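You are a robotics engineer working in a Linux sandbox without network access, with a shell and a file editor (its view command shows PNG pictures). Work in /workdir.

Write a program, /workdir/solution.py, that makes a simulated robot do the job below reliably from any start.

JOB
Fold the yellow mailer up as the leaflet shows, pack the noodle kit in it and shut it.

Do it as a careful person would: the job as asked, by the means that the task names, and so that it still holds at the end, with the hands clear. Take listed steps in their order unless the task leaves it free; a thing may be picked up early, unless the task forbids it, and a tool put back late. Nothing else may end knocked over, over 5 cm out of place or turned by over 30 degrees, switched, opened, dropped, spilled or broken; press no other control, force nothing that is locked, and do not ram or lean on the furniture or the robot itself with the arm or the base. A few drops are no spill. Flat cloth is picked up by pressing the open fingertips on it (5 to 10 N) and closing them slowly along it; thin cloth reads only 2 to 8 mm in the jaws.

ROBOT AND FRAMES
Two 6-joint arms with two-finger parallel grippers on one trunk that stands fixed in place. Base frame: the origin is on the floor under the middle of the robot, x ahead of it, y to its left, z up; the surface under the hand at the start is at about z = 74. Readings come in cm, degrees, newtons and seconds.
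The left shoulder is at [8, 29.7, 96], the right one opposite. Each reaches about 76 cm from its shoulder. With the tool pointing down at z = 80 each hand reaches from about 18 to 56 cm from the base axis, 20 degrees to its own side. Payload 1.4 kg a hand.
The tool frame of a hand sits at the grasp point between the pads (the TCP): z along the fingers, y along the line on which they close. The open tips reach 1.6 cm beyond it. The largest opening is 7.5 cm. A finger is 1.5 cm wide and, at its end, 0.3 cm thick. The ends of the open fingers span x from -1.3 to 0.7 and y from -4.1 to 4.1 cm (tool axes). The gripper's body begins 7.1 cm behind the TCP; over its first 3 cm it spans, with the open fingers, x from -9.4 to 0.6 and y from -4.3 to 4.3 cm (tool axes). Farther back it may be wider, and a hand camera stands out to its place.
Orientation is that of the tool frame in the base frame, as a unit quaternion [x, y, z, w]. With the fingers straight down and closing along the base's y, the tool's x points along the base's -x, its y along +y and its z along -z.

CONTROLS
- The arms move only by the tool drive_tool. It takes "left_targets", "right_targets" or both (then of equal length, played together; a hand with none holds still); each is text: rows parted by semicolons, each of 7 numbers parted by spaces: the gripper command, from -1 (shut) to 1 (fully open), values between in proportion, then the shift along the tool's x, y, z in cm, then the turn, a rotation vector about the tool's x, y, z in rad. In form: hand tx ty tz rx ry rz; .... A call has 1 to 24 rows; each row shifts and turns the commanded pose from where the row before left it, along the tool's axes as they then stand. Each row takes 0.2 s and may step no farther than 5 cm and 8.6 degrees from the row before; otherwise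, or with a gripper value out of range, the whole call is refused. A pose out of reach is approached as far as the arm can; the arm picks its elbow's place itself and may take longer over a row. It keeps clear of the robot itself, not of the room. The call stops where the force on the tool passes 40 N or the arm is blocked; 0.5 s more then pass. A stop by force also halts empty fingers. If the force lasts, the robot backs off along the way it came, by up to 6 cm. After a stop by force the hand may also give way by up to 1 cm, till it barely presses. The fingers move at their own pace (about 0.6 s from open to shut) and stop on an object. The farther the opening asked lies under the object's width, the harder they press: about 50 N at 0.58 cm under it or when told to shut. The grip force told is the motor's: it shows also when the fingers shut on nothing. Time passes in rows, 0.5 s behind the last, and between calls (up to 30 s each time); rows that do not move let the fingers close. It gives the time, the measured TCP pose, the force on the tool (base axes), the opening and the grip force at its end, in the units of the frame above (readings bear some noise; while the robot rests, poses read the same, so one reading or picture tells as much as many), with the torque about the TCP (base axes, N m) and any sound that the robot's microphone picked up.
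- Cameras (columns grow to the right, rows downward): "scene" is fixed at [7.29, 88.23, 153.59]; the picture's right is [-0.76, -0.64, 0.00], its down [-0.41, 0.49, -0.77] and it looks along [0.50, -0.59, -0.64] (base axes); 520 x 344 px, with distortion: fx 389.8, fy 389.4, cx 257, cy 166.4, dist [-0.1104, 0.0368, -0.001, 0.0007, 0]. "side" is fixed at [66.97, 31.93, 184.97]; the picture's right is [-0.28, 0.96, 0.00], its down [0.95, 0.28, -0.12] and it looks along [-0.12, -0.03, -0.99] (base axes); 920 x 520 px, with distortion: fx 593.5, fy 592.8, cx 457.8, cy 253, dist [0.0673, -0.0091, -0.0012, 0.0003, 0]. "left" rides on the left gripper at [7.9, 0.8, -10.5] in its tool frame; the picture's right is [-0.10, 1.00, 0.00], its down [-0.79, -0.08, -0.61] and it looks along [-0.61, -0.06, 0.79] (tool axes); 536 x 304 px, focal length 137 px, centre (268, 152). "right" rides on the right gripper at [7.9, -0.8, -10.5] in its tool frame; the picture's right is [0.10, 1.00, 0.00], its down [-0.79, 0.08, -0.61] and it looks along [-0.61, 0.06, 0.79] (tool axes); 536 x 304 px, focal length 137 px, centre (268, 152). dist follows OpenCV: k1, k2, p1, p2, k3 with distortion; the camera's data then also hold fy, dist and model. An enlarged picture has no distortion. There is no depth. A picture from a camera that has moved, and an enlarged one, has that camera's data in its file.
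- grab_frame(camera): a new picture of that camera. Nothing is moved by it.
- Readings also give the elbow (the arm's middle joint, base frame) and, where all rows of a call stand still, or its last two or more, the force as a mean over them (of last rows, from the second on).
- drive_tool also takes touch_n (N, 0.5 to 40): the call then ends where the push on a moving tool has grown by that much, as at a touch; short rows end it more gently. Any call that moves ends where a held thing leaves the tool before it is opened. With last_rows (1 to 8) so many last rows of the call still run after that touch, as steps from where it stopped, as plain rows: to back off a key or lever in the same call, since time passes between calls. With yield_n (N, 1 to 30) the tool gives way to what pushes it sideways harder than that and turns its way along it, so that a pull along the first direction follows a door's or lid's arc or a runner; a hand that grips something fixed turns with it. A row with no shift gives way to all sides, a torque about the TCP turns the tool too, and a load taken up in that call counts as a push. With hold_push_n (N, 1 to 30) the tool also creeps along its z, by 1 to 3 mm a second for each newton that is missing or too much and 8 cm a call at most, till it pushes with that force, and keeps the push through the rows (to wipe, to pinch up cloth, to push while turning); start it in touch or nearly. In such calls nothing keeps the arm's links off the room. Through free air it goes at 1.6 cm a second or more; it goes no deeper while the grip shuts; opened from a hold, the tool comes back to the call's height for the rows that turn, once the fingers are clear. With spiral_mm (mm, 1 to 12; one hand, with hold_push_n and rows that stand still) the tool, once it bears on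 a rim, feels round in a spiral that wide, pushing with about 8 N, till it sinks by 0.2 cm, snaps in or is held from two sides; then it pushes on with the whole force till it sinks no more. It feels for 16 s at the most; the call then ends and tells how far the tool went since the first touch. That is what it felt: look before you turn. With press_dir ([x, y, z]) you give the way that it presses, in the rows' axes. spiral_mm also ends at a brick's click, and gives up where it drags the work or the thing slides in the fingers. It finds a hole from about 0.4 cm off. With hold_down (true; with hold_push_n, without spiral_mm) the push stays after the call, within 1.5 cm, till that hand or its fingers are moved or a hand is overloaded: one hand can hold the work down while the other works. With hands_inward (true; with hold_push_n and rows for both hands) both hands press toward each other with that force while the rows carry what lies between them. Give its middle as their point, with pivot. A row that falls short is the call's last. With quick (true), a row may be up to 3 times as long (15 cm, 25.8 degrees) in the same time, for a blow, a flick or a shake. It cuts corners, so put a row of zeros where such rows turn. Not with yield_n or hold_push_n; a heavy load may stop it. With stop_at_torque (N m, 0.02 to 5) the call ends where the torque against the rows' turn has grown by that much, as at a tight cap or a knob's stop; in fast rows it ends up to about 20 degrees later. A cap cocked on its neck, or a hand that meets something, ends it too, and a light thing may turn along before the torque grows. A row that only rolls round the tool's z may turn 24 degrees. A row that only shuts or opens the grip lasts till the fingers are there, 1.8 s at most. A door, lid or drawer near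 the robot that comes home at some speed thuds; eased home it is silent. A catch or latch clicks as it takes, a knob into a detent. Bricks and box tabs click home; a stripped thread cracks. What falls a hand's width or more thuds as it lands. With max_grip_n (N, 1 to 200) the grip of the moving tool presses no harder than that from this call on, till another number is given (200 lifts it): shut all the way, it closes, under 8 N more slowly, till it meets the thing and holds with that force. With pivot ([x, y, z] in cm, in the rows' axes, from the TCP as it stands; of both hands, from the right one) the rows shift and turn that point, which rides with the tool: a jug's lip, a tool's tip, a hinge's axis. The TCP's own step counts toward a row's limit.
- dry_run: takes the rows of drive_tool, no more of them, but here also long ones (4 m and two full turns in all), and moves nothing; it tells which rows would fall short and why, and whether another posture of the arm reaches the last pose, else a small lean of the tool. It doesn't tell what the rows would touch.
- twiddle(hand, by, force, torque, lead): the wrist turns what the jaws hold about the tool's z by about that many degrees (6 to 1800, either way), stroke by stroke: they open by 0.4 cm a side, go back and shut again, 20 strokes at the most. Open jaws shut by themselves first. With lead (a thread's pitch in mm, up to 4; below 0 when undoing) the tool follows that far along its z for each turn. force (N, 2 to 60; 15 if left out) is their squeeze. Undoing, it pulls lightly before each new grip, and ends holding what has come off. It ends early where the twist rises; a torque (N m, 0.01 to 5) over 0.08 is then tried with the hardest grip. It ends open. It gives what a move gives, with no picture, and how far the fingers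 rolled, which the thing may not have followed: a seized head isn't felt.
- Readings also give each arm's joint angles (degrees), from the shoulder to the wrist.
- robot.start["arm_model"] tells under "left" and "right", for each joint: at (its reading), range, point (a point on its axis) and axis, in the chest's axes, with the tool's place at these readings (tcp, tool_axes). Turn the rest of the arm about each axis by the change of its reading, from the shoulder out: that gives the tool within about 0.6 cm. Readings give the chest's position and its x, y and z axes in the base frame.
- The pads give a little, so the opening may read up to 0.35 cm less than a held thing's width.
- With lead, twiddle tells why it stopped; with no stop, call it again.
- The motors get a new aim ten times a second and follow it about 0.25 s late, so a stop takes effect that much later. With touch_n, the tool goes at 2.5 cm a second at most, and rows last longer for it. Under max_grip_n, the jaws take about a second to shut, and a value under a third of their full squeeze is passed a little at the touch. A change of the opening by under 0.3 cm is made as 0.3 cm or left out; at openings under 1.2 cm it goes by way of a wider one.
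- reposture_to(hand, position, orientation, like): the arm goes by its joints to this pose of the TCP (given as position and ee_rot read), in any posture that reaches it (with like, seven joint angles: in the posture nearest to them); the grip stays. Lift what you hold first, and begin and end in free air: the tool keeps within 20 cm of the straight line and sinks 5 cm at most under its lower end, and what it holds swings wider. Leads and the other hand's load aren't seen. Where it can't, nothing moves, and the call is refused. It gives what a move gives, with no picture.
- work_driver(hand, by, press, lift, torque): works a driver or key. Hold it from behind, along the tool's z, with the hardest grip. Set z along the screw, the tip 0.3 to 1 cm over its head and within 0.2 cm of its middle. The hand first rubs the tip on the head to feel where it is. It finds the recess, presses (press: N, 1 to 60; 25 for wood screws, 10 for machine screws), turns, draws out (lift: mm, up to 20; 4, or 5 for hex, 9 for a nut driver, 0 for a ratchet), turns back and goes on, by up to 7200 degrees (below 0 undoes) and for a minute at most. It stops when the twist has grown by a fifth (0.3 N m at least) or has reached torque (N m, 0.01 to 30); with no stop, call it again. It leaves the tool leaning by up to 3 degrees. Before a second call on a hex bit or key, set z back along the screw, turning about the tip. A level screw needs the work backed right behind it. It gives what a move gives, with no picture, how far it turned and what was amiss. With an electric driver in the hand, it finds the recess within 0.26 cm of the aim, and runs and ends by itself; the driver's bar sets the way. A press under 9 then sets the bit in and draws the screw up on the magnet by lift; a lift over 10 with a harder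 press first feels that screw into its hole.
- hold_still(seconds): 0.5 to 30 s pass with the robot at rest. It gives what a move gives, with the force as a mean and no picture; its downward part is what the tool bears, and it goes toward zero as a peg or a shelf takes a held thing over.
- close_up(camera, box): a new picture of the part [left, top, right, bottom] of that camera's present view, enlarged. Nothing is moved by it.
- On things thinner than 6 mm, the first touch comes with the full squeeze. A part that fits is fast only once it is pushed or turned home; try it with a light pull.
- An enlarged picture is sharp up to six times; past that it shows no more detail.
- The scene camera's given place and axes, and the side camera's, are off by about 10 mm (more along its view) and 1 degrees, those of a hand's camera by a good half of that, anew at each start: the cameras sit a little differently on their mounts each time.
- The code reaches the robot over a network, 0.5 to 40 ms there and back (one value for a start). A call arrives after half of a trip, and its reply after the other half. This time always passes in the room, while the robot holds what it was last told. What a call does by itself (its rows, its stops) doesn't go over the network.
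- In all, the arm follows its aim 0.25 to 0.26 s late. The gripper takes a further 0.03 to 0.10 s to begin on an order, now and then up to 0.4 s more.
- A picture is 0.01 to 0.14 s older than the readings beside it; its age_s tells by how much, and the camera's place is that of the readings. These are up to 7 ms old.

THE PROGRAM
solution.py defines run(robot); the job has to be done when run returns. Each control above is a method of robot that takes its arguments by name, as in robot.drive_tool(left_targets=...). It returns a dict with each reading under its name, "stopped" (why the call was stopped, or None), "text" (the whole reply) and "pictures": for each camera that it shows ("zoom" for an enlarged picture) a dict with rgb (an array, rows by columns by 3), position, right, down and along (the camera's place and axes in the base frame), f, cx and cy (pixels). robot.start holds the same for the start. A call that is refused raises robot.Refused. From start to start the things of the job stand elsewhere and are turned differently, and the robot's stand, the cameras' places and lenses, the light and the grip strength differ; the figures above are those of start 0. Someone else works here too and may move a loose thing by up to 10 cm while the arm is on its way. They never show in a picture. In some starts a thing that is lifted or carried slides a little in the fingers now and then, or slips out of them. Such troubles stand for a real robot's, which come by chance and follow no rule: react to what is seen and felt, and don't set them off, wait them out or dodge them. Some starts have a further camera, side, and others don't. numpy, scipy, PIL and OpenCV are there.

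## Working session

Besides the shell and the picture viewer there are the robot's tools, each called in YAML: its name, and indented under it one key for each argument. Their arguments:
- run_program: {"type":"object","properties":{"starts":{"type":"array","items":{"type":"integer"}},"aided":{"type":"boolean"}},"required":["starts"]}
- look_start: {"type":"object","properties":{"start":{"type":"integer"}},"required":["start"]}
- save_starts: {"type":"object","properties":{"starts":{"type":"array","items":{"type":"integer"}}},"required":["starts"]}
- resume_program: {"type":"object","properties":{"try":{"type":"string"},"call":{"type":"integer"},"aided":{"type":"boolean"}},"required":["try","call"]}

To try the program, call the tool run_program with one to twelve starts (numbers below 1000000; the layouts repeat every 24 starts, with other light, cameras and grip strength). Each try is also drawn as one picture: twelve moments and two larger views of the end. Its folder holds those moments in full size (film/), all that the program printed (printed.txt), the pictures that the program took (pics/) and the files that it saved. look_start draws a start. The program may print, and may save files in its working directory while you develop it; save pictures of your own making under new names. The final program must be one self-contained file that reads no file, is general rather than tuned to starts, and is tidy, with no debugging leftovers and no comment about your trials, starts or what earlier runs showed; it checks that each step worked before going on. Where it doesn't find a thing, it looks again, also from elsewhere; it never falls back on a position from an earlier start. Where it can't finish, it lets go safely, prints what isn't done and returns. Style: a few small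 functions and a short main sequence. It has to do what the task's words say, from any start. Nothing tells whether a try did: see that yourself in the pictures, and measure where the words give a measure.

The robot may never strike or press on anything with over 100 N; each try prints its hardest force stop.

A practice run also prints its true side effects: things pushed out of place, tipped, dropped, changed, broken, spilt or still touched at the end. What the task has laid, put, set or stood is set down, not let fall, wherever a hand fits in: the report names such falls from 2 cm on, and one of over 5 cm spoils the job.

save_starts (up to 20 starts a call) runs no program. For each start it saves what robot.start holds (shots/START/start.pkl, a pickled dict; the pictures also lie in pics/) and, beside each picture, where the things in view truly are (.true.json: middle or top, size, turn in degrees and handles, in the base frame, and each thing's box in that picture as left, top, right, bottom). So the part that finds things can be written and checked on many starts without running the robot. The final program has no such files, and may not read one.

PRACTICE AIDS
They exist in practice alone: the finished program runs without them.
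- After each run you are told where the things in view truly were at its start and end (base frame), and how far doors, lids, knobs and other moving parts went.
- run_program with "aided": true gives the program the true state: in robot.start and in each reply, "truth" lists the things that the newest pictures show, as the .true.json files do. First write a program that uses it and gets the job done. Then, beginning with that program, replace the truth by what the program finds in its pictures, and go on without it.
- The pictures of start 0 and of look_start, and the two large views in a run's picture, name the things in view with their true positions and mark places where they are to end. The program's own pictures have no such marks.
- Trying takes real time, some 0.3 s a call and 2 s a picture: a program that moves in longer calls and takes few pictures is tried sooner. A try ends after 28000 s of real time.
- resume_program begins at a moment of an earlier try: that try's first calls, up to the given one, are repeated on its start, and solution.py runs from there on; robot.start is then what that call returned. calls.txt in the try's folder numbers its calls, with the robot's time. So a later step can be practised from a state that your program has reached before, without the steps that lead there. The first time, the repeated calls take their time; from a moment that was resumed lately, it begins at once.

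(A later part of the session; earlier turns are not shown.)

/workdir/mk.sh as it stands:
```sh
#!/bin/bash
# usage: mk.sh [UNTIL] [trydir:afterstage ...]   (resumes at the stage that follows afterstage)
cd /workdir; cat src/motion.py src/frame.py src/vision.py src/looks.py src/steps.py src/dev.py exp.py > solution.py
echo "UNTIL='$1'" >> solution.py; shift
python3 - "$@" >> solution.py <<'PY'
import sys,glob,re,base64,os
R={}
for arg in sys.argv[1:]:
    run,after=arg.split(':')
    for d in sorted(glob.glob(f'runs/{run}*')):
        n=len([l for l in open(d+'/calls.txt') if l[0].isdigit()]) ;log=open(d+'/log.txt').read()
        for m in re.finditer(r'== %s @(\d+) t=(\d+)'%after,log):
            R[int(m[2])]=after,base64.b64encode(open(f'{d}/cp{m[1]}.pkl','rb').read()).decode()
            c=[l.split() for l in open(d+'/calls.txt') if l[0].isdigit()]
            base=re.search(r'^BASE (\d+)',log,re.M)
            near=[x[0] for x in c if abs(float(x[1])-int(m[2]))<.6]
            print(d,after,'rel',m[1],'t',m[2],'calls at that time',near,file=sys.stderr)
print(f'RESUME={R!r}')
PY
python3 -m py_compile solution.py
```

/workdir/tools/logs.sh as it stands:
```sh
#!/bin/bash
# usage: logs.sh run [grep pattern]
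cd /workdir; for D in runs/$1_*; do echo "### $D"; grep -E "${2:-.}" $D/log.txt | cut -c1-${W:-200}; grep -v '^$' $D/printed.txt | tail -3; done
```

```bash
cd /workdir; for r in 141 142 143; do W=150 tools/logs.sh $r . | grep -v 'press 8[246]' | head -32; done; W=150 tools/logs.sh 144 . | head -70
```

```text
### runs/141_start9
#4 tuck pinched: M(43.7 -0.2 -92 0) Lli=92 Lri=88 Lsi=90 Lwi=89 RBea=90 Rli=91 Rri=88 Rsi=90 Rwi=90 ba=90 fr=89 li=5 tu=9  | r(0.7 5.1 20.6) lag(-0.6 
#7 tuck over: M(44.0 0.4 -94 2) LBea=90 ba=87 li=-9 tu=103  | r(0.9 9.1 18.7) lag(-0.5 -0.5 -2.6) F(1 0 5) w0.16
#12 LOOK 1.11 (43.7 0.4 -93) err(0.0 0.2 0.2) ba=92/91 fr=91/89 LBea=89/90 LFea=100/90 Lli=94/92 Lri=94/88 Lsi=91/90 Lwi=90/89 RBea=94/90 RFea=95/90 R
== tuck @12 t=1161
#15 [ 1. 65.  2.]: M(43.7 0.2 -93 0) ba=91 li=2 tu=63  | r(1.4 5.5 21.2) lag(-0.6 -0.2 -0.9) F(-1 2 0) w4.66
#17 [  1. 100.   1.]: tu=101  | r(1.3 5.0 19.1) lag(-0.6 -0.2 -0.9) F(-0 2 3) w4.14
#19 [ 15. 112.]: li=12 tu=114  | r(1.0 2.3 17.4) lag(-0.3 -0.3 -1.1) F(1 -0 0) w3.28
#21 [ 30 120]: li=26 tu=125  | r(0.9 0.4 15.2) lag(0.1 -0.6 -1.3) F(-1 2 2) w3.36
#23 [ 45 120]: li=44  | r(1.1 -1.7 13.0) lag(0.3 -0.6 -1.3) F(-2 2 2) w3.38
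#25 [ 55 120]: li=54  | r(1.1 -2.8 11.4) lag(0.5 -0.4 -1.2) F(-1 -0 1) w3.38
#27 [ 62 120]: li=60  | r(1.2 -3.4 10.3) lag(0.5 -0.2 -1.3) F(-0 -1 2) w3.36
#29 [ 69 120]: M(44.0 0.0 -93 0) li=68 tu=124  | r(1.2 -3.8 9.0) lag(0.4 -0.3 -1.2) F(-1 -0 1) w3.36
#31 [ 75 115]: M(44.1 0.0 -92 0) li=73 tu=118  | r(1.1 -4.4 8.0) lag(0.5 -0.3 -1.2) F(-1 1 1) w3.70
#34 opened: li=76 tu=100  | r(1.1 -6.3 8.7) lag(0.3 -1.1 -1.3) F(0 -1 1) w7.50
#42 press 88: li=87 tu=93  | r(1.1 -6.8 7.0) lag(0.3 -0.8 -1.1) F(-0 0 2) w7.50
#44 press 90: li=89 tu=90  | r(1.1 -6.8 6.7) lag(0.3 -0.7 -1.1) F(0 1 1) w7.50
#46 press 92:  | r(1.1 -6.8 6.4) lag(0.3 -0.7 -1.2) F(1 -0 2) w7.50
#48 press 94: li=91 tu=89  | r(1.1 -6.8 6.3) lag(0.4 -0.7 -1.4) F(4 -1 8) w7.48
#50 press 96: M(44.0 0.2 -93 0)  | r(1.1 -6.7 6.2) lag(0.6 -1.0 -1.6) F(4 -2 11) w7.48
#56 LOOK 1.03 (44.1 0.4 -94) err(0.0 0.1 -0.6) LFea=100/90? Lri=94/88 li=90/92 RBea=94/90? RFea=95/90? tu=85/88
== shut @56 t=1212
### runs/142_start10
#4 tuck pinched: M(42.4 -0.4 -90 0) Lli=92 Lri=88 Lsi=90 Lwi=90 RBea=90 Rli=92 Rri=88 Rsi=90 Rwi=90 ba=91 fr=89 li=5 tu=9  | r(1.2 5.4 20.6) lag(-0.3 
#7 tuck over: M(42.5 -0.2 -91 3) LBea=90 RFea=90 ba=87 li=-9 tu=104  | r(1.2 9.5 18.6) lag(-0.2 0.3 -1.6) F(0 -0 4) w0.14
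#12 LOOK 1.05 (42.1 -0.3 -91) err(0.2 -0.1 -0.1) ba=92/91 fr=91/90 LBea=86/90 LFea=86/90 Lli=90/92 Lri=83/88 Lsi=86/90 Lwi=90/90 RBea=93/90 RFea=85/90
== tuck @12 t=1210
#15 [-1. 64.  2.]: M(41.9 -0.2 -91 0) ba=91 li=1 tu=60  | r(1.6 6.3 21.4) lag(-0.1 0.5 -0.1) F(1 -1 -1) w4.60
#17 [ -1. 100.   1.]: tu=98  | r(1.6 5.6 19.1) lag(-0.2 0.5 -0.0) F(-1 1 3) w4.31
#19 [ 15. 112.]: li=14 tu=111  | r(1.5 2.5 17.3) lag(-0.0 0.3 -0.1) F(-0 1 3) w3.33
#21 [ 30 120]: li=28 tu=120  | r(1.5 0.4 15.2) lag(0.1 0.2 -0.3) F(-1 0 4) w3.34
#23 [ 45 120]: li=46  | r(1.6 -1.7 12.8) lag(0.1 0.3 -0.1) F(-1 0 2) w3.34
#25 [ 55 120]: li=54  | r(1.5 -2.7 11.5) lag(0.2 0.4 -0.1) F(-0 0 1) w3.33
#27 [ 62 120]: li=60  | r(1.7 -3.1 10.4) lag(0.1 0.4 -0.3) F(-1 -1 2) w3.33
#29 [ 69 120]: M(42.2 -0.2 -91 0) li=68  | r(1.7 -3.7 9.1) lag(0.0 0.4 -0.2) F(-0 1 2) w3.34
#31 [ 75 115]: M(42.4 -0.3 -90 0) li=74 tu=113  | r(1.4 -4.3 8.0) lag(0.0 0.3 -0.2) F(1 0 2) w3.67
#34 opened: li=77 tu=100  | r(1.5 -6.5 8.5) lag(0.0 -0.3 -0.1) F(1 -1 0) w7.50
#42 press 88: li=85 tu=94  | r(1.7 -7.0 7.2) lag(-0.1 -0.1 -0.2) F(-1 1 3) w7.50
#44 press 90: li=87 tu=92  | r(1.7 -7.0 6.9) lag(-0.1 -0.1 -0.2) F(1 1 2) w7.50
#46 press 92: li=89 tu=90  | r(1.7 -7.0 6.5) lag(-0.1 -0.1 -0.2) F(1 1 2) w7.50
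#48 press 94:  | r(1.7 -7.0 6.2) lag(-0.1 -0.1 -0.2) F(2 -1 3) w7.50
#50 press 96: li=91 tu=88  | r(1.6 -7.0 6.1) lag(-0.1 -0.1 -0.4) F(4 -2 9) w7.48
#52 press 98: M(43.0 0.3 -90 0)  | r(1.6 -7.0 6.0) lag(0.4 -0.5 -0.7) F(2 -2 10) w7.48
#58 LOOK 1.01 (43.2 0.3 -90) err(0.2 -0.1 0.0) Lri=83/87 li=89/91 RFea=86/90? Rri=81/88 tu=88/88
== shut @58 t=1262
### runs/143_start11
#4 tuck pinched: M(43.7 0.0 -91 0) Lri=88 Lsi=90 Lwi=88 RBea=90 RFea=90 Rli=92 Rri=87 Rsi=90 Rwi=91 ba=90 fr=90 li=5 tu=9  | r(1.2 4.9 20.5) lag(-0.1 
#7 tuck over: M(43.8 0.1 -91 4) LBea=90 ba=87 li=-8 tu=103  | r(1.2 8.9 18.7) lag(-0.0 -0.2 -2.1) F(0 -1 3) w0.15
#12 LOOK 1.03 (43.5 0.0 -92) err(-0.1 -0.2 -0.6) ba=92/91 fr=92/90 LBea=91/90 LFea=87/90 Lli=95/92 Lri=92/88 Lsi=87/90 Lwi=88/88 RBea=88/90 RFea=84/90
== tuck @12 t=1149
#15 [ 0. 63.  2.]: M(43.6 0.2 -91 0) Lli=92 ba=91 li=2 tu=61  | r(1.8 5.8 21.0) lag(-0.1 0.1 -0.5) F(2 -3 -1) w4.70
#17 [  0. 100.   1.]: li=4 tu=98  | r(1.7 5.0 19.1) lag(-0.2 0.2 -0.4) F(1 1 3) w4.10
#19 [ 15. 112.]: li=12 tu=117  | r(1.4 2.2 17.2) lag(0.1 0.0 -0.4) F(-0 2 3) w3.25
#21 [ 30 120]: li=25 tu=125  | r(1.4 0.4 15.3) lag(0.3 -0.3 -0.6) F(-1 1 3) w3.35
#23 [ 45 120]: li=43  | r(1.5 -1.8 13.0) lag(0.4 -0.3 -0.6) F(-2 1 1) w3.35
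#25 [ 55 120]: li=54  | r(1.6 -2.9 11.4) lag(0.5 -0.2 -0.6) F(-1 0 2) w3.35
#27 [ 62 120]: li=60  | r(1.6 -3.5 10.3) lag(0.5 0.0 -0.5) F(-1 0 2) w3.33
#29 [ 69 120]: li=67  | r(1.6 -3.9 9.1) lag(0.4 0.1 -0.6) F(-0 -1 1) w3.35
#31 [ 75 115]: M(44.0 0.1 -91 0) li=73 tu=120  | r(1.7 -4.4 7.9) lag(0.2 -0.0 -0.4) F(-0 -2 1) w3.65
#34 opened: tu=101  | r(1.6 -6.4 8.8) lag(0.1 -0.7 -0.6) F(1 -1 1) w7.50
#42 press 88: li=86  | r(1.5 -7.0 7.1) lag(0.0 -0.5 -0.6) F(-0 1 1) w7.50
#44 press 90: li=88 tu=92  | r(1.6 -7.1 6.7) lag(0.0 -0.5 -0.5) F(0 1 2) w7.50
#46 press 92: li=90 tu=90  | r(1.5 -7.1 6.4) lag(0.0 -0.5 -0.6) F(0 0 1) w7.50
#48 press 94:  | r(1.6 -7.0 6.2) lag(0.0 -0.5 -0.7) F(2 -1 4) w7.50
#50 press 96: li=91 tu=88  | r(1.5 -7.0 6.1) lag(0.1 -0.5 -0.9) F(4 -2 10) w7.50
#56 LOOK 0.99 (44.0 -0.0 -91) err(-0.1 -0.1 0.2) Lri=92/88 li=90/92 RFea=85/90? tu=86/88
== shut @56 t=1200
### runs/144_start6
#6 LOOK 1.08 (42.0 0.5 -90) err(0.0 0.3 -0.5) ba=85/90 fr=94/90 LBea=91/90 LFea=85/90 Lli=90/92 Lri=89/88 Lsi=86/90 Lwi=0/-3 li=5/-0 RBea=92/93 RFea=9
#9 wing held: M(42.0 0.2 -89 0) LBea=90 LFea=90 Lli=92 Lri=88 Lsi=90 RBea=93 Rsi=34 ba=90 fr=90  | r(13.1 6.6 13.6) lag(-0.1 -0.0 -0.1) F(1 1 1) w0.15
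#11 wing back: M(42.0 0.2 -89 1) Rwi=-18  | r(13.0 7.3 13.8) lag(-0.1 -0.0 -0.3) F(0 -2 0) w0.15
#13 stood: M(42.0 0.2 -89 0) Lwi=-3 RFea=89 Rwi=-4  | r(17.2 7.1 18.0) lag(0.1 0.1 -0.4) F(-2 -0 -1) w4.05
#20 swept: Rsi=84  | r(11.4 -2.1 5.4) lag(-0.3 -0.0 -0.3) F(2 0 -1)
#29 shut: M(42.3 0.6 -88 0) RBea=90 Rli=115 Rri=65 Rsi=90  | r(10.4 -2.4 3.1) lag(-0.0 -0.1 -0.6) F(-4 1 7) w0.60
#33 down 0.3:  | r(10.3 -2.4 3.1) lag(0.0 0.1 -0.3) F(-1 1 2) w0.66
#35 down 0.6: Rli=106 Rri=74  | r(10.4 -2.4 3.0) lag(-0.0 0.1 -0.5) F(-1 -0 8) w0.69
#37 down 0.8:  | r(10.4 -2.4 3.0) lag(-0.1 0.1 -0.7) F(-1 -1 7) w0.69
#39 down 1.0: Rli=95 Rri=85  | r(10.4 -2.4 2.8) lag(-0.1 0.1 -0.7) F(-0 -1 8) w0.78
  !#40  heard: click, click
#41 down 1.1: Rli=92 Rri=88  | r(10.4 -2.4 2.5) lag(-0.0 -0.0 -0.5) F(-0 -1 2) w0.63
#47 LOOK 1.23 (42.3 0.6 -88) err(0.1 0.1 -0.2) LFea=85/90 li=5/0 RBea=92/90 Rli=95/92 Rri=85/88 Rsi=89/90 Rwi=0/-4
== right side @47 t=885
#51 KIT [ 67.  -24.6  75.9] 8 fit [ 0.1 -0.3  0.   0.  -3.9] score 2941/4290 err [ 0.3 -0.1  0. ] 1 tilt 0
#54 kit gripped:  | r(26.0 23.9 1.3) lag(-0.1 -0.0 0.0) F(-0 -0 1) w5.64
#57 LOOK 1.08 (42.2 0.6 -89) err(-0.0 0.1 -0.6) li=4/0 Rwi=0/-4
#59 KIT [ 41.9 -22.9  83.4] -88 fit [ 0.   0.  -0.2  1.4  0. ] score 2467/4138 err [-0.1  0.1 -0. ] 2 tilt 0
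#61 KIT [41.1  0.6 84.5] -88 fit [-0.1  0.  -0.   0.   0. ] score 3719/4134 err [-0.   0.4  0. ] 2 tilt 8
#63 kit over:  | r(0.0 -0.9 3.4) lag(-0.5 0.4 -0.4) F(-0 -1 -2) w5.64
kit [41.2, 0.2, 77.8] 90.00 8 seen local [ 0.26 -1.01  0.  ] -2.00
#66 kit in: M(41.4 0.4 -90 0)  | r(-0.2 0.0 12.8) lag(-0.4 0.3 -0.3) F(-0 -0 -1) w7.50
kit [40.9, 0.2, 76.1] 89.00 0 seen local [ 0.2 -0.5  0. ] -1.00
#71 LOOK 1.23 (41.5 0.5 -90) err(0.1 0.1 -0.3) LFea=86/90 li=5/-0 RFea=84/90? Rri=84/88 Rwi=0/-4
#73 KIT [41.   0.2 76.3] -91 fit [ 0.1  0.1  0.4  5.8 -0.7] score 3235/3268 err [ 0.1 -0.   0.2] 0 tilt 0
== pack @74 t=934
#77 wings pinched: M(41.4 0.6 -92 0) Lwi=2  | l(-13.2 6.7 13.8) lag(-0.1 -0.4 -0.3) F(-0 1 1) w0.15 | r(13.5 6.7 13.7) lag(-0.3 0.3 -0.2) F(-1 1 2) w0
#80 wings in: M(41.7 0.3 -91 0) Lwi=101 Rwi=98  | l(-9.3 3.4 13.8) lag(-0.0 -0.6 -0.6) F(-2 -1 2) w0.15 | r(9.1 3.0 13.7) lag(-0.1 -0.0 -0.5) F(2 -1 0
#85 LOOK 1.19 (41.6 0.5 -91) err(0.0 0.2 0.3) Lwi=55/56 RFea=83/90? Rri=83/88 Rwi=56/55
== wings @85 t=957
#91 LOOK 1.09 (42.0 0.3 -89) err(-0.0 0.2 0.5) RFea=83/90? Rri=84/88
#95 pressed: M(42.1 0.1 -89 0) Lwi=56 Rwi=151  | r(6.8 5.3 13.7) lag(-0.4 0.2 -0.3) F(2 1 1) w2.01
#101 LOOK 1.19 (42.2 0.2 -89) err(0.1 0.1 -0.1) RFea=83/90? Rri=83/88 Rwi=90/90
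== right wing @101 t=994
#107 LOOK 0.98 (41.8 0.2 -89) err(0.0 0.0 -0.8) LFea=85/90? RFea=82/90? Rri=83/88
  !#109 stopped in row 17 (left hand): the held thing left the tool; the commanded pose is now the measured one
#112 pressed: M(42.2 -0.1 -91 0) Lwi=150 Rwi=90 tu=-2  | l(-7.3 5.6 13.3) lag(0.2 -0.6 0.1) F(-4 0 -2) w1.95
#118 LOOK 1.09 (42.2 0.1 -90) err(0.0 0.2 0.7) LFea=85/90? Lwi=91/89 RFea=83/90? Rri=83/88
== left wing @118 t=1032
#122 tuck pinched: M(43.1 -0.2 -89 0) Lwi=89 li=5 tu=9  | r(0.8 5.2 20.6) lag(0.0 0.5 0.3) F(-1 1 1) w0.15
#125 tuck over: M(43.1 0.0 -89 5) ba=87 li=-8 tu=105  | r(1.0 9.6 18.6) lag(0.1 -0.1 -1.4) F(0 -1 3) w0.15
#130 LOOK 1.13 (43.0 0.2 -89) err(-0.0 0.2 -0.2) LFea=85/90? RFea=84/90? Rri=83/88 tu=63/61
== tuck @130 t=1064
#133 [-0. 63.  2.]: M(43.0 0.0 -89 0) ba=91 li=1 tu=61  | r(1.4 5.8 21.2) lag(0.1 0.1 -0.0) F(-0 0 1) w4.59
#135 [ -0. 100.   1.]: li=3 tu=100  | r(1.3 5.0 19.0) lag(0.1 0.4 0.2) F(1 2 3) w4.32
#137 [ 15. 112.]: li=12 tu=116  | r(1.2 2.4 17.2) lag(0.2 0.2 0.2) F(-1 2 4) w3.30
#139 [ 30 120]: M(42.9 0.0 -90 0) li=26 tu=122  | r(1.1 0.4 15.3) lag(0.4 0.0 -0.1) F(0 1 2) w3.39
#141 [ 45 120]: M(42.9 0.0 -89 0) li=43  | r(1.3 -1.8 13.1) lag(0.4 0.1 -0.2) F(-1 0 3) w3.39
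#143 [ 55 120]: M(43.0 0.0 -90 0) li=55 tu=125  | r(1.3 -2.8 11.3) lag(0.5 0.2 0.0) F(-0 -1 2) w3.39
#145 [ 62 120]: li=61  | r(1.3 -3.3 10.3) lag(0.5 0.2 0.0) F(-0 0 2) w3.39
#147 [ 69 120]: M(43.2 0.0 -89 0) li=67  | r(1.4 -3.7 9.2) lag(0.4 0.2 -0.1) F(-0 -1 1) w3.39
#149 [ 75 115]: M(43.5 -0.1 -89 0) li=72 tu=120  | r(1.3 -4.3 8.2) lag(0.3 -0.1 -0.2) F(-0 1 2) w3.69
#152 opened: li=76 tu=100  | r(1.2 -6.3 8.5) lag(0.2 -0.6 -0.2) F(0 -0 1) w7.50
#154 press 82: li=80 tu=98  | r(1.4 -6.7 8.0) lag(-0.0 -0.6 -0.1) F(-1 2 1) w7.50
#156 press 84:  | r(1.3 -6.7 7.8) lag(-0.0 -0.6 -0.2) F(1 -0 2) w7.50
#158 press 86: li=84 tu=95  | r(1.3 -6.9 7.5) lag(-0.0 -0.5 -0.2) F(-0 2 1) w7.50
#160 press 88: li=86 tu=94  | r(1.3 -6.9 7.1) lag(-0.0 -0.5 -0.2) F(0 -0 2) w7.50
#162 press 90: li=88 tu=92  | r(1.3 -7.0 6.9) lag(0.0 -0.3 -0.2) F(1 1 2) w7.50
#164 press 92: li=89  | r(1.3 -7.0 6.6) lag(0.0 -0.3 -0.2) F(1 0 2) w7.50
#166 press 94: tu=89  | r(1.3 -7.0 6.3) lag(-0.0 -0.3 -0.3) F(1 -2 4) w7.50
#168 press 96: li=91  | r(1.3 -7.0 6.2) lag(0.0 -0.3 -0.5) F(4 -2 9) w7.50
#170 press 98: M(43.7 0.3 -89 0)  | r(1.4 -7.0 6.1) lag(0.4 -0.6 -0.7) F(4 -2 13) w7.47
#176 LOOK 1.03 (43.8 0.4 -89) err(-0.0 0.1 0.3) li=90/91 RFea=85/90? Rri=82/88 tu=85/88
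== shut @176 t=1116
```

```bash
cd /workdir; ./mk.sh none
```

```text
(no output)
```

run_program:
  starts: [13,14,15,16,17,18,19,5,24,31]
  aided: true

```text
start 13: the program ran to its end; ended at 1134 s after 591 calls; force stops 1, the hardest at 43 N; side effects: none; picture: runs/145_start13/film.png
truly, at the start (base frame, cm): yellow mailer middle [43.5, 24.5, 74.1], turned 21.0 degrees; noodle kit middle [43.0, -21.6, 75.9], turned -56.0 degrees; yellow mailer inside top [43.4, 24.9, 74.2], turned 21.0 degrees; yellow mailer left back ear middle [27.7, 28.8, 74.1], turned to 0.0 degrees (shut 90.0, open 0.0); yellow mailer left outer wall middle [30.7, 19.7, 74.1], turned to -0.0 degrees (shut 90.0, open 0.0); yellow mailer left wall top middle [27.6, 18.5, 74.1], turned to -0.0 degrees (shut 90.0, open 0.0); yellow mailer left lid wing middle [25.3, 38.5, 74.1], turned to 0.0 degrees (shut 90.0, open 0.0); yellow mailer left inner wall middle [24.5, 17.4, 74.1], turned to -0.0 degrees (shut 90.0, open 0.0); yellow mailer back wall middle [40.1, 33.6, 74.1], turned to -0.0 degrees (shut 90.0, open 0.0); yellow mailer left front ear middle [34.4, 10.9, 74.1], turned to -0.0 degrees (shut 90.0, open 0.0); yellow mailer lid middle [36.7, 42.6, 74.1], turned to 0.0 degrees (shut 90.0, open 0.0); yellow mailer front wall middle [46.9, 15.5, 74.1], turned to 0.0 degrees (shut 90.0, open 0.0); yellow mailer tuck flap middle [33.4, 51.3, 74.1], turned to -0.0 degrees (shut 90.0, open 0.0); yellow mailer right back ear middle [52.6, 38.1, 74.1], turned to 0.0 degrees (shut 90.0, open 0.0); yellow mailer right lid wing middle [48.0, 47.1, 74.1], turned to 0.0 degrees (shut 90.0, open 0.0); yellow mailer right outer wall middle [56.3, 29.3, 74.1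], turned to 0.0 degrees (shut 90.0, open 0.0)
truly, at the end (base frame, cm): yellow mailer middle [43.4, 0.3, 74.1], turned -93.0 degrees; noodle kit middle [43.0, -0.5, 76.1], turned 86.0 degrees; yellow mailer left wall top middle [44.0, 10.7, 80.3], turned to 87.6 degrees (shut 90.0, open 0.0); yellow mailer right wall top middle [42.8, -10.0, 80.3], turned to 88.0 degrees (shut 90.0, open 0.0); yellow mailer left outer wall middle [44.0, 10.9, 77.2], turned to 89.6 degrees (shut 90.0, open 0.0); yellow mailer left lid wing middle [43.9, 10.1, 77.7], turned to 89.1 degrees (shut 90.0, open 0.0); yellow mailer left inner wall middle [44.0, 10.4, 77.3], turned to 91.7 degrees (shut 90.0, open 0.0); yellow mailer right outer wall middle [42.7, -10.2, 77.2], turned to 89.6 degrees (shut 90.0, open 0.0); yellow mailer right lid wing middle [42.7, -9.3, 77.7], turned to 91.0 degrees (shut 90.0, open 0.0); yellow mailer right inner wall middle [42.8, -9.7, 77.3], turned to 91.3 degrees (shut 90.0, open 0.0); yellow mailer lid middle [43.5, 0.3, 80.1], turned to 91.5 degrees (shut 90.0, open 0.0); yellow mailer front wall middle [36.8, 0.7, 77.2], turned to 89.4 degrees (shut 90.0, open 0.0); yellow mailer tuck flap middle [37.0, 0.7, 77.1], turned to 88.1 degrees (shut 90.0, open 0.0); leaflet middle [78.4, 47.2, 87.3], turned -84.0 degrees
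truly, parts that move: yellow mailer left back ear turns from 90 (shut) to 0 (open) degrees: 0 at the start, -20.1 to 155.1 on the way, 89.6 at the end; yellow mailer left outer wall turns from 90 (shut) to 0 (open) degrees: -0 at the start, -0 to 90.5 on the way, 89.6 at the end; yellow mailer left wall top turns from 90 (shut) to 0 (open) degrees: -0 at the start, -0 to 102.6 on the way, 87.6 at the end; yellow mailer left lid wing turns from 90 (shut) to 0 (open) degrees: 0 at the start, -16.8 to 150.1 on the way, 89.1 at the end; yellow mailer left inner wall turns from 90 (shut) to 0 (open) degrees: -0 at the start, -0 to 115.2 on the way, 91.7 at the end; yellow mailer back wall turns from 90 (shut) to 0 (open) degrees: -0 at the start, -0 to 146.5 on the way, 90.2 at the end; yellow mailer left front ear turns from 90 (shut) to 0 (open) degrees: -0 at the start, -8.3 to 155.7 on the way, 89.6 at the end; yellow mailer lid turns from 90 (shut) to 0 (open) degrees: 0 at the start, -8.5 to 91.5 on the way, 91.5 at the end
The noodle kit is packed and the mailer is shut.

start 14: the program ran to its end; ended at 1263 s after 658 calls; force stops 0; side effects: kit back is still touched; kit noodles is still touched; picture: runs/145_start14/film.png
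truly, at the start (base frame, cm): yellow mailer middle [46.1, 30.4, 74.1], turned -142.0 degrees; noodle kit middle [44.3, -13.4, 75.9], turned -52.0 degrees; yellow mailer inside top [46.4, 30.1, 74.2], turned -142.0 degrees; yellow mailer right front ear middle [29.8, 29.8, 74.1], turned to -0.0 degrees (shut 90.0, open 0.0); yellow mailer right outer wall middle [35.3, 22.0, 74.1], turned to 0.0 degrees (shut 90.0, open 0.0); yellow mailer right wall top middle [32.6, 20.0, 74.1], turned to 0.0 degrees (shut 90.0, open 0.0); yellow mailer front wall middle [40.2, 38.1, 74.1], turned to 0.0 degrees (shut 90.0, open 0.0); yellow mailer right inner wall middle [30.0, 18.0, 74.1], turned to 0.0 degrees (shut 90.0, open 0.0); yellow mailer right back ear middle [41.4, 14.7, 74.1], turned to 0.0 degrees (shut 90.0, open 0.0); yellow mailer right lid wing middle [48.5, 7.6, 74.1], turned to 0.0 degrees (shut 90.0, open 0.0); yellow mailer back wall middle [52.1, 22.7, 74.1], turned to -0.0 degrees (shut 90.0, open 0.0); yellow mailer left front ear middle [50.8, 46.1, 74.1], turned to -0.0 degrees (shut 90.0, open 0.0); yellow mailer left outer wall middle [57.0, 38.8, 74.1], turned to 0.0 degrees (shut 90.0, open 0.0); yellow mailer left wall top middle [59.6, 40.8, 74.1], turned to 0.0 degrees (shut 90.0, open 0.0); yellow mailer lid middle [57.9, 15.2, 74.1], turned to 0.0 degrees (shut 90.0, open 0.0); yellow mailer left back ear middle [62.5, 31.0, 74.1], turned to 0.0 degrees (shut 90.0, open 0.0)
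truly, at the end (base frame, cm): yellow mailer middle [35.4, -20.0, 91.6], turned -127.0 degrees; noodle kit middle [38.1, -24.8, 93.8], turned 63.0 degrees; yellow mailer inside top [35.7, -20.2, 91.5], turned -127.0 degrees; yellow mailer back wall middle [41.4, -24.3, 90.9], turned to 87.8 degrees (shut 90.0, open 0.0); yellow mailer front wall middle [31.1, -18.7, 97.4], turned to 89.8 degrees (shut 90.0, open 0.0); yellow mailer lid middle [44.3, -29.3, 98.5], turned to -2.1 degrees (shut 90.0, open 0.0); yellow mailer right inner wall middle [30.3, -29.3, 91.5], turned to 90.0 degrees (shut 90.0, open 0.0); yellow mailer left inner wall middle [42.2, -13.8, 96.9], turned to 91.7 degrees (shut 90.0, open 0.0); yellow mailer right wall top middle [30.9, -31.0, 94.0], turned to 89.3 degrees (shut 90.0, open 0.0); yellow mailer left back ear middle [45.2, -15.1, 95.0], turned to 89.6 degrees (shut 90.0, open 0.0); yellow mailer right outer wall middle [30.0, -29.6, 91.3], turned to 89.6 degrees (shut 90.0, open 0.0); yellow mailer left wall top middle [43.1, -15.1, 99.5], turned to 87.6 degrees (shut 90.0, open 0.0); yellow mailer left outer wall middle [42.4, -13.4, 97.0], turned to 89.6 degrees (shut 90.0, open 0.0); yellow mailer right lid wing middle [37.4, -38.7, 95.4], turned to -2.4 degrees (shut 90.0, open 0.0); yellow mailer left lid wing middle [51.6, -20.2, 101.9], turned to -3.5 degrees (shut 90.0, open 0.0); yellow mailer tuck flap middle [46.5, -33.6, 106.3], turned to 21.5 degrees (shut 90.0, open 0.0)
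truly, parts that move: yellow mailer right front ear turns from 90 (shut) to 0 (open) degrees: -0 at the start, -10.3 to 160.3 on the way, 89.6 at the end; yellow mailer right outer wall turns from 90 (shut) to 0 (open) degrees: 0 at the start, 0 to 90.5 on the way, 89.6 at the end; yellow mailer right wall top turns from 90 (shut) to 0 (open) degrees: 0 at the start, -0.1 to 103.2 on the way, 89.3 at the end; yellow mailer front wall turns from 90 (shut) to 0 (open) degrees: 0 at the start, 0 to 143 on the way, 89.8 at the end; yellow mailer right inner wall turns from 90 (shut) to 0 (open) degrees: 0 at the start, 0 to 103.5 on the way, 90 at the end; yellow mailer right back ear turns from 90 (shut) to 0 (open) degrees: 0 at the start, -27.2 to 156 on the way, 89.6 at the end; yellow mailer right lid wing turns from 90 (shut) to 0 (open) degrees: 0 at the start, -17.2 to 0.4 on the way, -2.4 at the end; yellow mailer back wall turns from 90 (shut) to 0 (open) degrees: -0 at the start, -0 to 148.9 on the way, 87.8 at the end
The job is not finished; the mailer is not to be made out.

start 15: the program ran to its end; ended at 1177 s after 636 calls; force stops 0; side effects: none; picture: runs/145_start15/film.png
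truly, at the start (base frame, cm): yellow mailer middle [38.1, 33.1, 74.1], turned -91.0 degrees; noodle kit middle [50.4, 0.4, 75.9], turned 103.0 degrees; yellow mailer inside top [38.5, 33.1, 74.2], turned -91.0 degrees; yellow mailer front wall middle [28.4, 33.2, 74.1], turned to 0.0 degrees (shut 90.0, open 0.0); yellow mailer left outer wall middle [38.2, 46.8, 74.1], turned to 0.0 degrees (shut 90.0, open 0.0); yellow mailer left front ear middle [28.6, 46.5, 74.1], turned to -0.0 degrees (shut 90.0, open 0.0); yellow mailer left wall top middle [38.2, 50.1, 74.1], turned to 0.0 degrees (shut 90.0, open 0.0); yellow mailer back wall middle [47.8, 33.0, 74.1], turned to -0.0 degrees (shut 90.0, open 0.0); yellow mailer left back ear middle [47.7, 46.3, 74.1], turned to 0.0 degrees (shut 90.0, open 0.0); yellow mailer left inner wall middle [38.3, 53.4, 74.1], turned to 0.0 degrees (shut 90.0, open 0.0); yellow mailer right front ear middle [28.4, 19.9, 74.1], turned to -0.0 degrees (shut 90.0, open 0.0); yellow mailer right outer wall middle [37.9, 19.4, 74.1], turned to 0.0 degrees (shut 90.0, open 0.0); yellow mailer right wall top middle [37.9, 16.0, 74.1], turned to 0.0 degrees (shut 90.0, open 0.0); yellow mailer right back ear middle [47.5, 19.7, 74.1], turned to 0.0 degrees (shut 90.0, open 0.0); yellow mailer lid middle [57.4, 32.9, 74.1], turned to 0.0 degrees (shut 90.0, open 0.0); yellow mailer left lid wing middle [57.7, 45.0, 74.1], turned to 0.0 degrees (shut 90.0, open 0.0)
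truly, at the end (base frame, cm): yellow mailer middle [43.0, -0.1, 74.1], turned -90.0 degrees; noodle kit middle [42.4, -0.5, 76.1], turned 91.0 degrees; yellow mailer inside top [43.4, -0.1, 74.2], turned -90.0 degrees; yellow mailer left wall top middle [43.0, 10.3, 80.3], turned to 87.5 degrees (shut 90.0, open 0.0); yellow mailer right wall top middle [43.0, -10.5, 80.3], turned to 87.6 degrees (shut 90.0, open 0.0); yellow mailer left outer wall middle [43.0, 10.5, 77.2], turned to 89.6 degrees (shut 90.0, open 0.0); yellow mailer left lid wing middle [42.9, 9.7, 77.7], turned to 89.1 degrees (shut 90.0, open 0.0); yellow mailer left inner wall middle [43.0, 10.0, 77.3], turned to 91.8 degrees (shut 90.0, open 0.0); yellow mailer right outer wall middle [43.0, -10.7, 77.2], turned to 89.6 degrees (shut 90.0, open 0.0); yellow mailer right lid wing middle [42.9, -9.9, 77.7], turned to 89.2 degrees (shut 90.0, open 0.0); yellow mailer right inner wall middle [43.0, -10.2, 77.3], turned to 91.7 degrees (shut 90.0, open 0.0); yellow mailer lid middle [43.1, -0.1, 80.1], turned to 91.5 degrees (shut 90.0, open 0.0); yellow mailer tuck flap middle [36.6, -0.1, 77.1], turned to 88.1 degrees (shut 90.0, open 0.0); yellow mailer front wall middle [36.4, -0.1, 77.2], turned to 89.4 degrees (shut 90.0, open 0.0)
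truly, parts that move: yellow mailer front wall turns from 90 (shut) to 0 (open) degrees: 0 at the start, 0 to 142.9 on the way, 89.4 at the end; yellow mailer left outer wall turns from 90 (shut) to 0 (open) degrees: 0 at the start, 0 to 90.4 on the way, 89.6 at the end; yellow mailer left front ear turns from 90 (shut) to 0 (open) degrees: -0 at the start, -10 to 150 on the way, 89.6 at the end; yellow mailer left wall top turns from 90 (shut) to 0 (open) degrees: 0 at the start, 0 to 103.5 on the way, 87.5 at the end; yellow mailer back wall turns from 90 (shut) to 0 (open) degrees: -0 at the start, -0 to 145.3 on the way, 91.2 at the end; yellow mailer left back ear turns from 90 (shut) to 0 (open) degrees: 0 at the start, -14.9 to 149.2 on the way, 89.6 at the end; yellow mailer left inner wall turns from 90 (shut) to 0 (open) degrees: 0 at the start, 0 to 113.1 on the way, 91.8 at the end; yellow mailer right front ear turns from 90 (shut) to 0 (open) degrees: -0 at the start, -10 to 161.3 on the way, 89.6 at the end
The noodle kit is packed and the mailer is shut.

start 16: the program ran to its end; ended at 1182 s after 641 calls; force stops 0; side effects: none; picture: runs/145_start16/film.png
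truly, at the start (base frame, cm): yellow mailer middle [40.9, 16.6, 74.1], turned -71.0 degrees; noodle kit middle [43.7, -33.7, 75.9], turned 136.0 degrees; yellow mailer inside top [41.3, 16.8, 74.2], turned -71.0 degrees; yellow mailer front wall middle [31.8, 13.4, 74.1], turned to 0.0 degrees (shut 90.0, open 0.0); yellow mailer right front ear middle [36.4, 0.9, 74.1], turned to -0.0 degrees (shut 90.0, open 0.0); yellow mailer left front ear middle [27.5, 26.0, 74.1], turned to -0.0 degrees (shut 90.0, open 0.0); yellow mailer right outer wall middle [45.5, 3.7, 74.1], turned to 0.0 degrees (shut 90.0, open 0.0); yellow mailer left outer wall middle [36.4, 29.5, 74.1], turned to 0.0 degrees (shut 90.0, open 0.0); yellow mailer right wall top middle [46.6, 0.6, 74.1], turned to 0.0 degrees (shut 90.0, open 0.0); yellow mailer left wall top middle [35.3, 32.7, 74.1], turned to 0.0 degrees (shut 90.0, open 0.0); yellow mailer back wall middle [50.1, 19.8, 74.1], turned to -0.0 degrees (shut 90.0, open 0.0); yellow mailer right inner wall middle [47.7, -2.5, 74.1], turned to 0.0 degrees (shut 90.0, open 0.0); yellow mailer left inner wall middle [34.2, 35.8, 74.1], turned to 0.0 degrees (shut 90.0, open 0.0); yellow mailer right back ear middle [54.4, 7.2, 74.1], turned to 0.0 degrees (shut 90.0, open 0.0); yellow mailer left back ear middle [45.5, 32.3, 74.1], turned to 0.0 degrees (shut 90.0, open 0.0); yellow mailer lid middle [59.1, 23.0, 74.1], turned to 0.0 degrees (shut 90.0, open 0.0)
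truly, at the end (base frame, cm): yellow mailer middle [43.7, -0.2, 74.1], turned -94.0 degrees; noodle kit middle [42.7, -0.6, 76.1], turned -93.0 degrees; yellow mailer inside top [44.1, -0.2, 74.2], turned -94.0 degrees; yellow mailer left wall top middle [44.3, 10.2, 80.3], turned to 87.5 degrees (shut 90.0, open 0.0); yellow mailer right wall top middle [43.0, -10.5, 80.3], turned to 87.0 degrees (shut 90.0, open 0.0); yellow mailer left outer wall middle [44.4, 10.4, 77.2], turned to 89.6 degrees (shut 90.0, open 0.0); yellow mailer left lid wing middle [44.2, 9.5, 77.7], turned to 90.8 degrees (shut 90.0, open 0.0); yellow mailer right outer wall middle [43.0, -10.8, 77.2], turned to 89.6 degrees (shut 90.0, open 0.0); yellow mailer right lid wing middle [43.0, -9.9, 77.7], turned to 89.4 degrees (shut 90.0, open 0.0); yellow mailer right inner wall middle [43.0, -10.2, 77.3], turned to 92.3 degrees (shut 90.0, open 0.0); yellow mailer lid middle [43.8, -0.2, 80.1], turned to 91.5 degrees (shut 90.0, open 0.0); yellow mailer back wall middle [50.2, -0.6, 77.2], turned to 90.3 degrees (shut 90.0, open 0.0); yellow mailer front wall middle [37.1, 0.3, 77.2], turned to 89.4 degrees (shut 90.0, open 0.0); yellow mailer tuck flap middle [37.3, 0.2, 77.1], turned to 88.1 degrees (shut 90.0, open 0.0); leaflet middle [81.8, 45.7, 87.3], turned -90.0 degrees
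truly, parts that move: yellow mailer front wall turns from 90 (shut) to 0 (open) degrees: 0 at the start, 0 to 144.1 on the way, 89.4 at the end; yellow mailer right front ear turns from 90 (shut) to 0 (open) degrees: -0 at the start, -12.4 to 151.9 on the way, 89.6 at the end; yellow mailer left front ear turns from 90 (shut) to 0 (open) degrees: -0 at the start, -12.4 to 156.3 on the way, 89.6 at the end; yellow mailer right outer wall turns from 90 (shut) to 0 (open) degrees: 0 at the start, 0 to 90.5 on the way, 89.6 at the end; yellow mailer left outer wall turns from 90 (shut) to 0 (open) degrees: 0 at the start, 0 to 91 on the way, 89.6 at the end; yellow mailer right wall top turns from 90 (shut) to 0 (open) degrees: 0 at the start, 0 to 103.3 on the way, 87 at the end; yellow mailer left wall top turns from 90 (shut) to 0 (open) degrees: 0 at the start, -0.1 to 103.3 on the way, 87.5 at the end; yellow mailer back wall turns from 90 (shut) to 0 (open) degrees: -0 at the start, -0 to 149.1 on the way, 90.3 at the end
The noodle kit is packed and the mailer is shut.

start 17: the program ran to its end; ended at 1116 s after 588 calls; force stops 0; side effects: none; picture: runs/145_start17/film.png
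truly, at the start (base frame, cm): yellow mailer middle [37.7, 4.2, 74.1], turned -75.0 degrees; noodle kit middle [39.2, -22.9, 76.0], turned 86.0 degrees; yellow mailer inside top [38.1, 4.3, 74.2], turned -75.0 degrees; yellow mailer right front ear middle [32.0, -11.2, 74.1], turned to 0.0 degrees (shut 90.0, open 0.0); yellow mailer right inner wall middle [43.1, -15.4, 74.1], turned to -0.0 degrees (shut 90.0, open 0.0); yellow mailer right wall top middle [42.2, -12.2, 74.1], turned to -0.0 degrees (shut 90.0, open 0.0); yellow mailer left outer wall middle [34.1, 17.4, 74.1], turned to 0.0 degrees (shut 90.0, open 0.0); yellow mailer front wall middle [28.4, 1.6, 74.1], turned to 0.0 degrees (shut 90.0, open 0.0); yellow mailer left front ear middle [25.0, 14.5, 74.1], turned to 0.0 degrees (shut 90.0, open 0.0); yellow mailer right outer wall middle [41.3, -9.0, 74.1], turned to 0.0 degrees (shut 90.0, open 0.0); yellow mailer left wall top middle [33.2, 20.6, 74.1], turned to -0.0 degrees (shut 90.0, open 0.0); yellow mailer left inner wall middle [32.4, 23.8, 74.1], turned to -0.0 degrees (shut 90.0, open 0.0); yellow mailer back wall middle [47.1, 6.7, 74.1], turned to -0.0 degrees (shut 90.0, open 0.0); yellow mailer left back ear middle [43.4, 19.5, 74.1], turned to 0.0 degrees (shut 90.0, open 0.0); yellow mailer right back ear middle [50.4, -6.1, 74.1], turned to 0.0 degrees (shut 90.0, open 0.0); yellow mailer lid middle [56.3, 9.3, 74.1], turned to 0.0 degrees (shut 90.0, open 0.0)
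truly, at the end (base frame, cm): yellow mailer middle [43.1, -0.3, 74.1], turned -92.0 degrees; noodle kit middle [42.7, -0.6, 76.1], turned 89.0 degrees; yellow mailer inside top [43.5, -0.3, 74.2], turned -92.0 degrees; yellow mailer left wall top middle [43.3, 10.1, 80.3], turned to 88.1 degrees (shut 90.0, open 0.0); yellow mailer right wall top middle [42.8, -10.6, 80.3], turned to 87.6 degrees (shut 90.0, open 0.0); yellow mailer left outer wall middle [43.3, 10.3, 77.2], turned to 89.6 degrees (shut 90.0, open 0.0); yellow mailer left lid wing middle [43.2, 9.5, 77.7], turned to 89.2 degrees (shut 90.0, open 0.0); yellow mailer right outer wall middle [42.8, -10.9, 77.2], turned to 89.6 degrees (shut 90.0, open 0.0); yellow mailer right lid wing middle [42.7, -10.0, 77.7], turned to 90.2 degrees (shut 90.0, open 0.0); yellow mailer right inner wall middle [42.8, -10.3, 77.3], turned to 91.7 degrees (shut 90.0, open 0.0); yellow mailer lid middle [43.1, -0.3, 80.1], turned to 91.5 degrees (shut 90.0, open 0.0); yellow mailer tuck flap middle [36.7, -0.1, 77.1], turned to 88.1 degrees (shut 90.0, open 0.0); yellow mailer front wall middle [36.4, -0.1, 77.2], turned to 89.4 degrees (shut 90.0, open 0.0); leaflet middle [76.2, 49.6, 87.3], turned -93.0 degrees
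truly, parts that move: yellow mailer right front ear turns from 90 (shut) to 0 (open) degrees: 0 at the start, -11.9 to 151.1 on the way, 89.6 at the end; yellow mailer right inner wall turns from 90 (shut) to 0 (open) degrees: -0 at the start, -0 to 111.9 on the way, 91.7 at the end; yellow mailer right wall top turns from 90 (shut) to 0 (open) degrees: -0 at the start, -0.1 to 103.6 on the way, 87.6 at the end; yellow mailer left outer wall turns from 90 (shut) to 0 (open) degrees: 0 at the start, 0 to 90.4 on the way, 89.6 at the end; yellow mailer front wall turns from 90 (shut) to 0 (open) degrees: 0 at the start, -1.4 to 143.8 on the way, 89.4 at the end; yellow mailer left front ear turns from 90 (shut) to 0 (open) degrees: 0 at the start, -11.9 to 152.1 on the way, 89.6 at the end; yellow mailer right outer wall turns from 90 (shut) to 0 (open) degrees: 0 at the start, 0 to 90.4 on the way, 89.6 at the end; yellow mailer left wall top turns from 90 (shut) to 0 (open) degrees: -0 at the start, -0 to 103.9 on the way, 88.1 at the end
The noodle kit is packed and the mailer is shut.

start 18: the program ran to its end; ended at 756 s after 380 calls; force stops 0; side effects: none; picture: runs/145_start18/film.png
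truly, at the start (base frame, cm): yellow mailer middle [41.1, 21.1, 74.1], turned -108.0 degrees; noodle kit middle [53.3, -15.8, 75.9], turned -18.0 degrees; yellow mailer inside top [41.5, 21.0, 74.2], turned -108.0 degrees; yellow mailer front wall middle [31.9, 24.0, 74.1], turned to 0.0 degrees (shut 90.0, open 0.0); yellow mailer left front ear middle [36.0, 36.7, 74.1], turned to -0.0 degrees (shut 90.0, open 0.0); yellow mailer left outer wall middle [45.2, 34.1, 74.1], turned to 0.0 degrees (shut 90.0, open 0.0); yellow mailer left wall top middle [46.2, 37.3, 74.1], turned to 0.0 degrees (shut 90.0, open 0.0); yellow mailer right front ear middle [28.0, 11.3, 74.1], turned to -0.0 degrees (shut 90.0, open 0.0); yellow mailer back wall middle [50.3, 18.2, 74.1], turned to -0.0 degrees (shut 90.0, open 0.0); yellow mailer right outer wall middle [37.0, 8.0, 74.1], turned to 0.0 degrees (shut 90.0, open 0.0); yellow mailer left inner wall middle [47.2, 40.5, 74.1], turned to 0.0 degrees (shut 90.0, open 0.0); yellow mailer left back ear middle [54.2, 30.9, 74.1], turned to 0.0 degrees (shut 90.0, open 0.0); yellow mailer right wall top middle [35.9, 4.9, 74.1], turned to 0.0 degrees (shut 90.0, open 0.0); yellow mailer right back ear middle [46.2, 5.5, 74.1], turned to 0.0 degrees (shut 90.0, open 0.0); yellow mailer right inner wall middle [35.0, 1.7, 74.1], turned to 0.0 degrees (shut 90.0, open 0.0); yellow mailer lid middle [59.5, 15.3, 74.1], turned to 0.0 degrees (shut 90.0, open 0.0)
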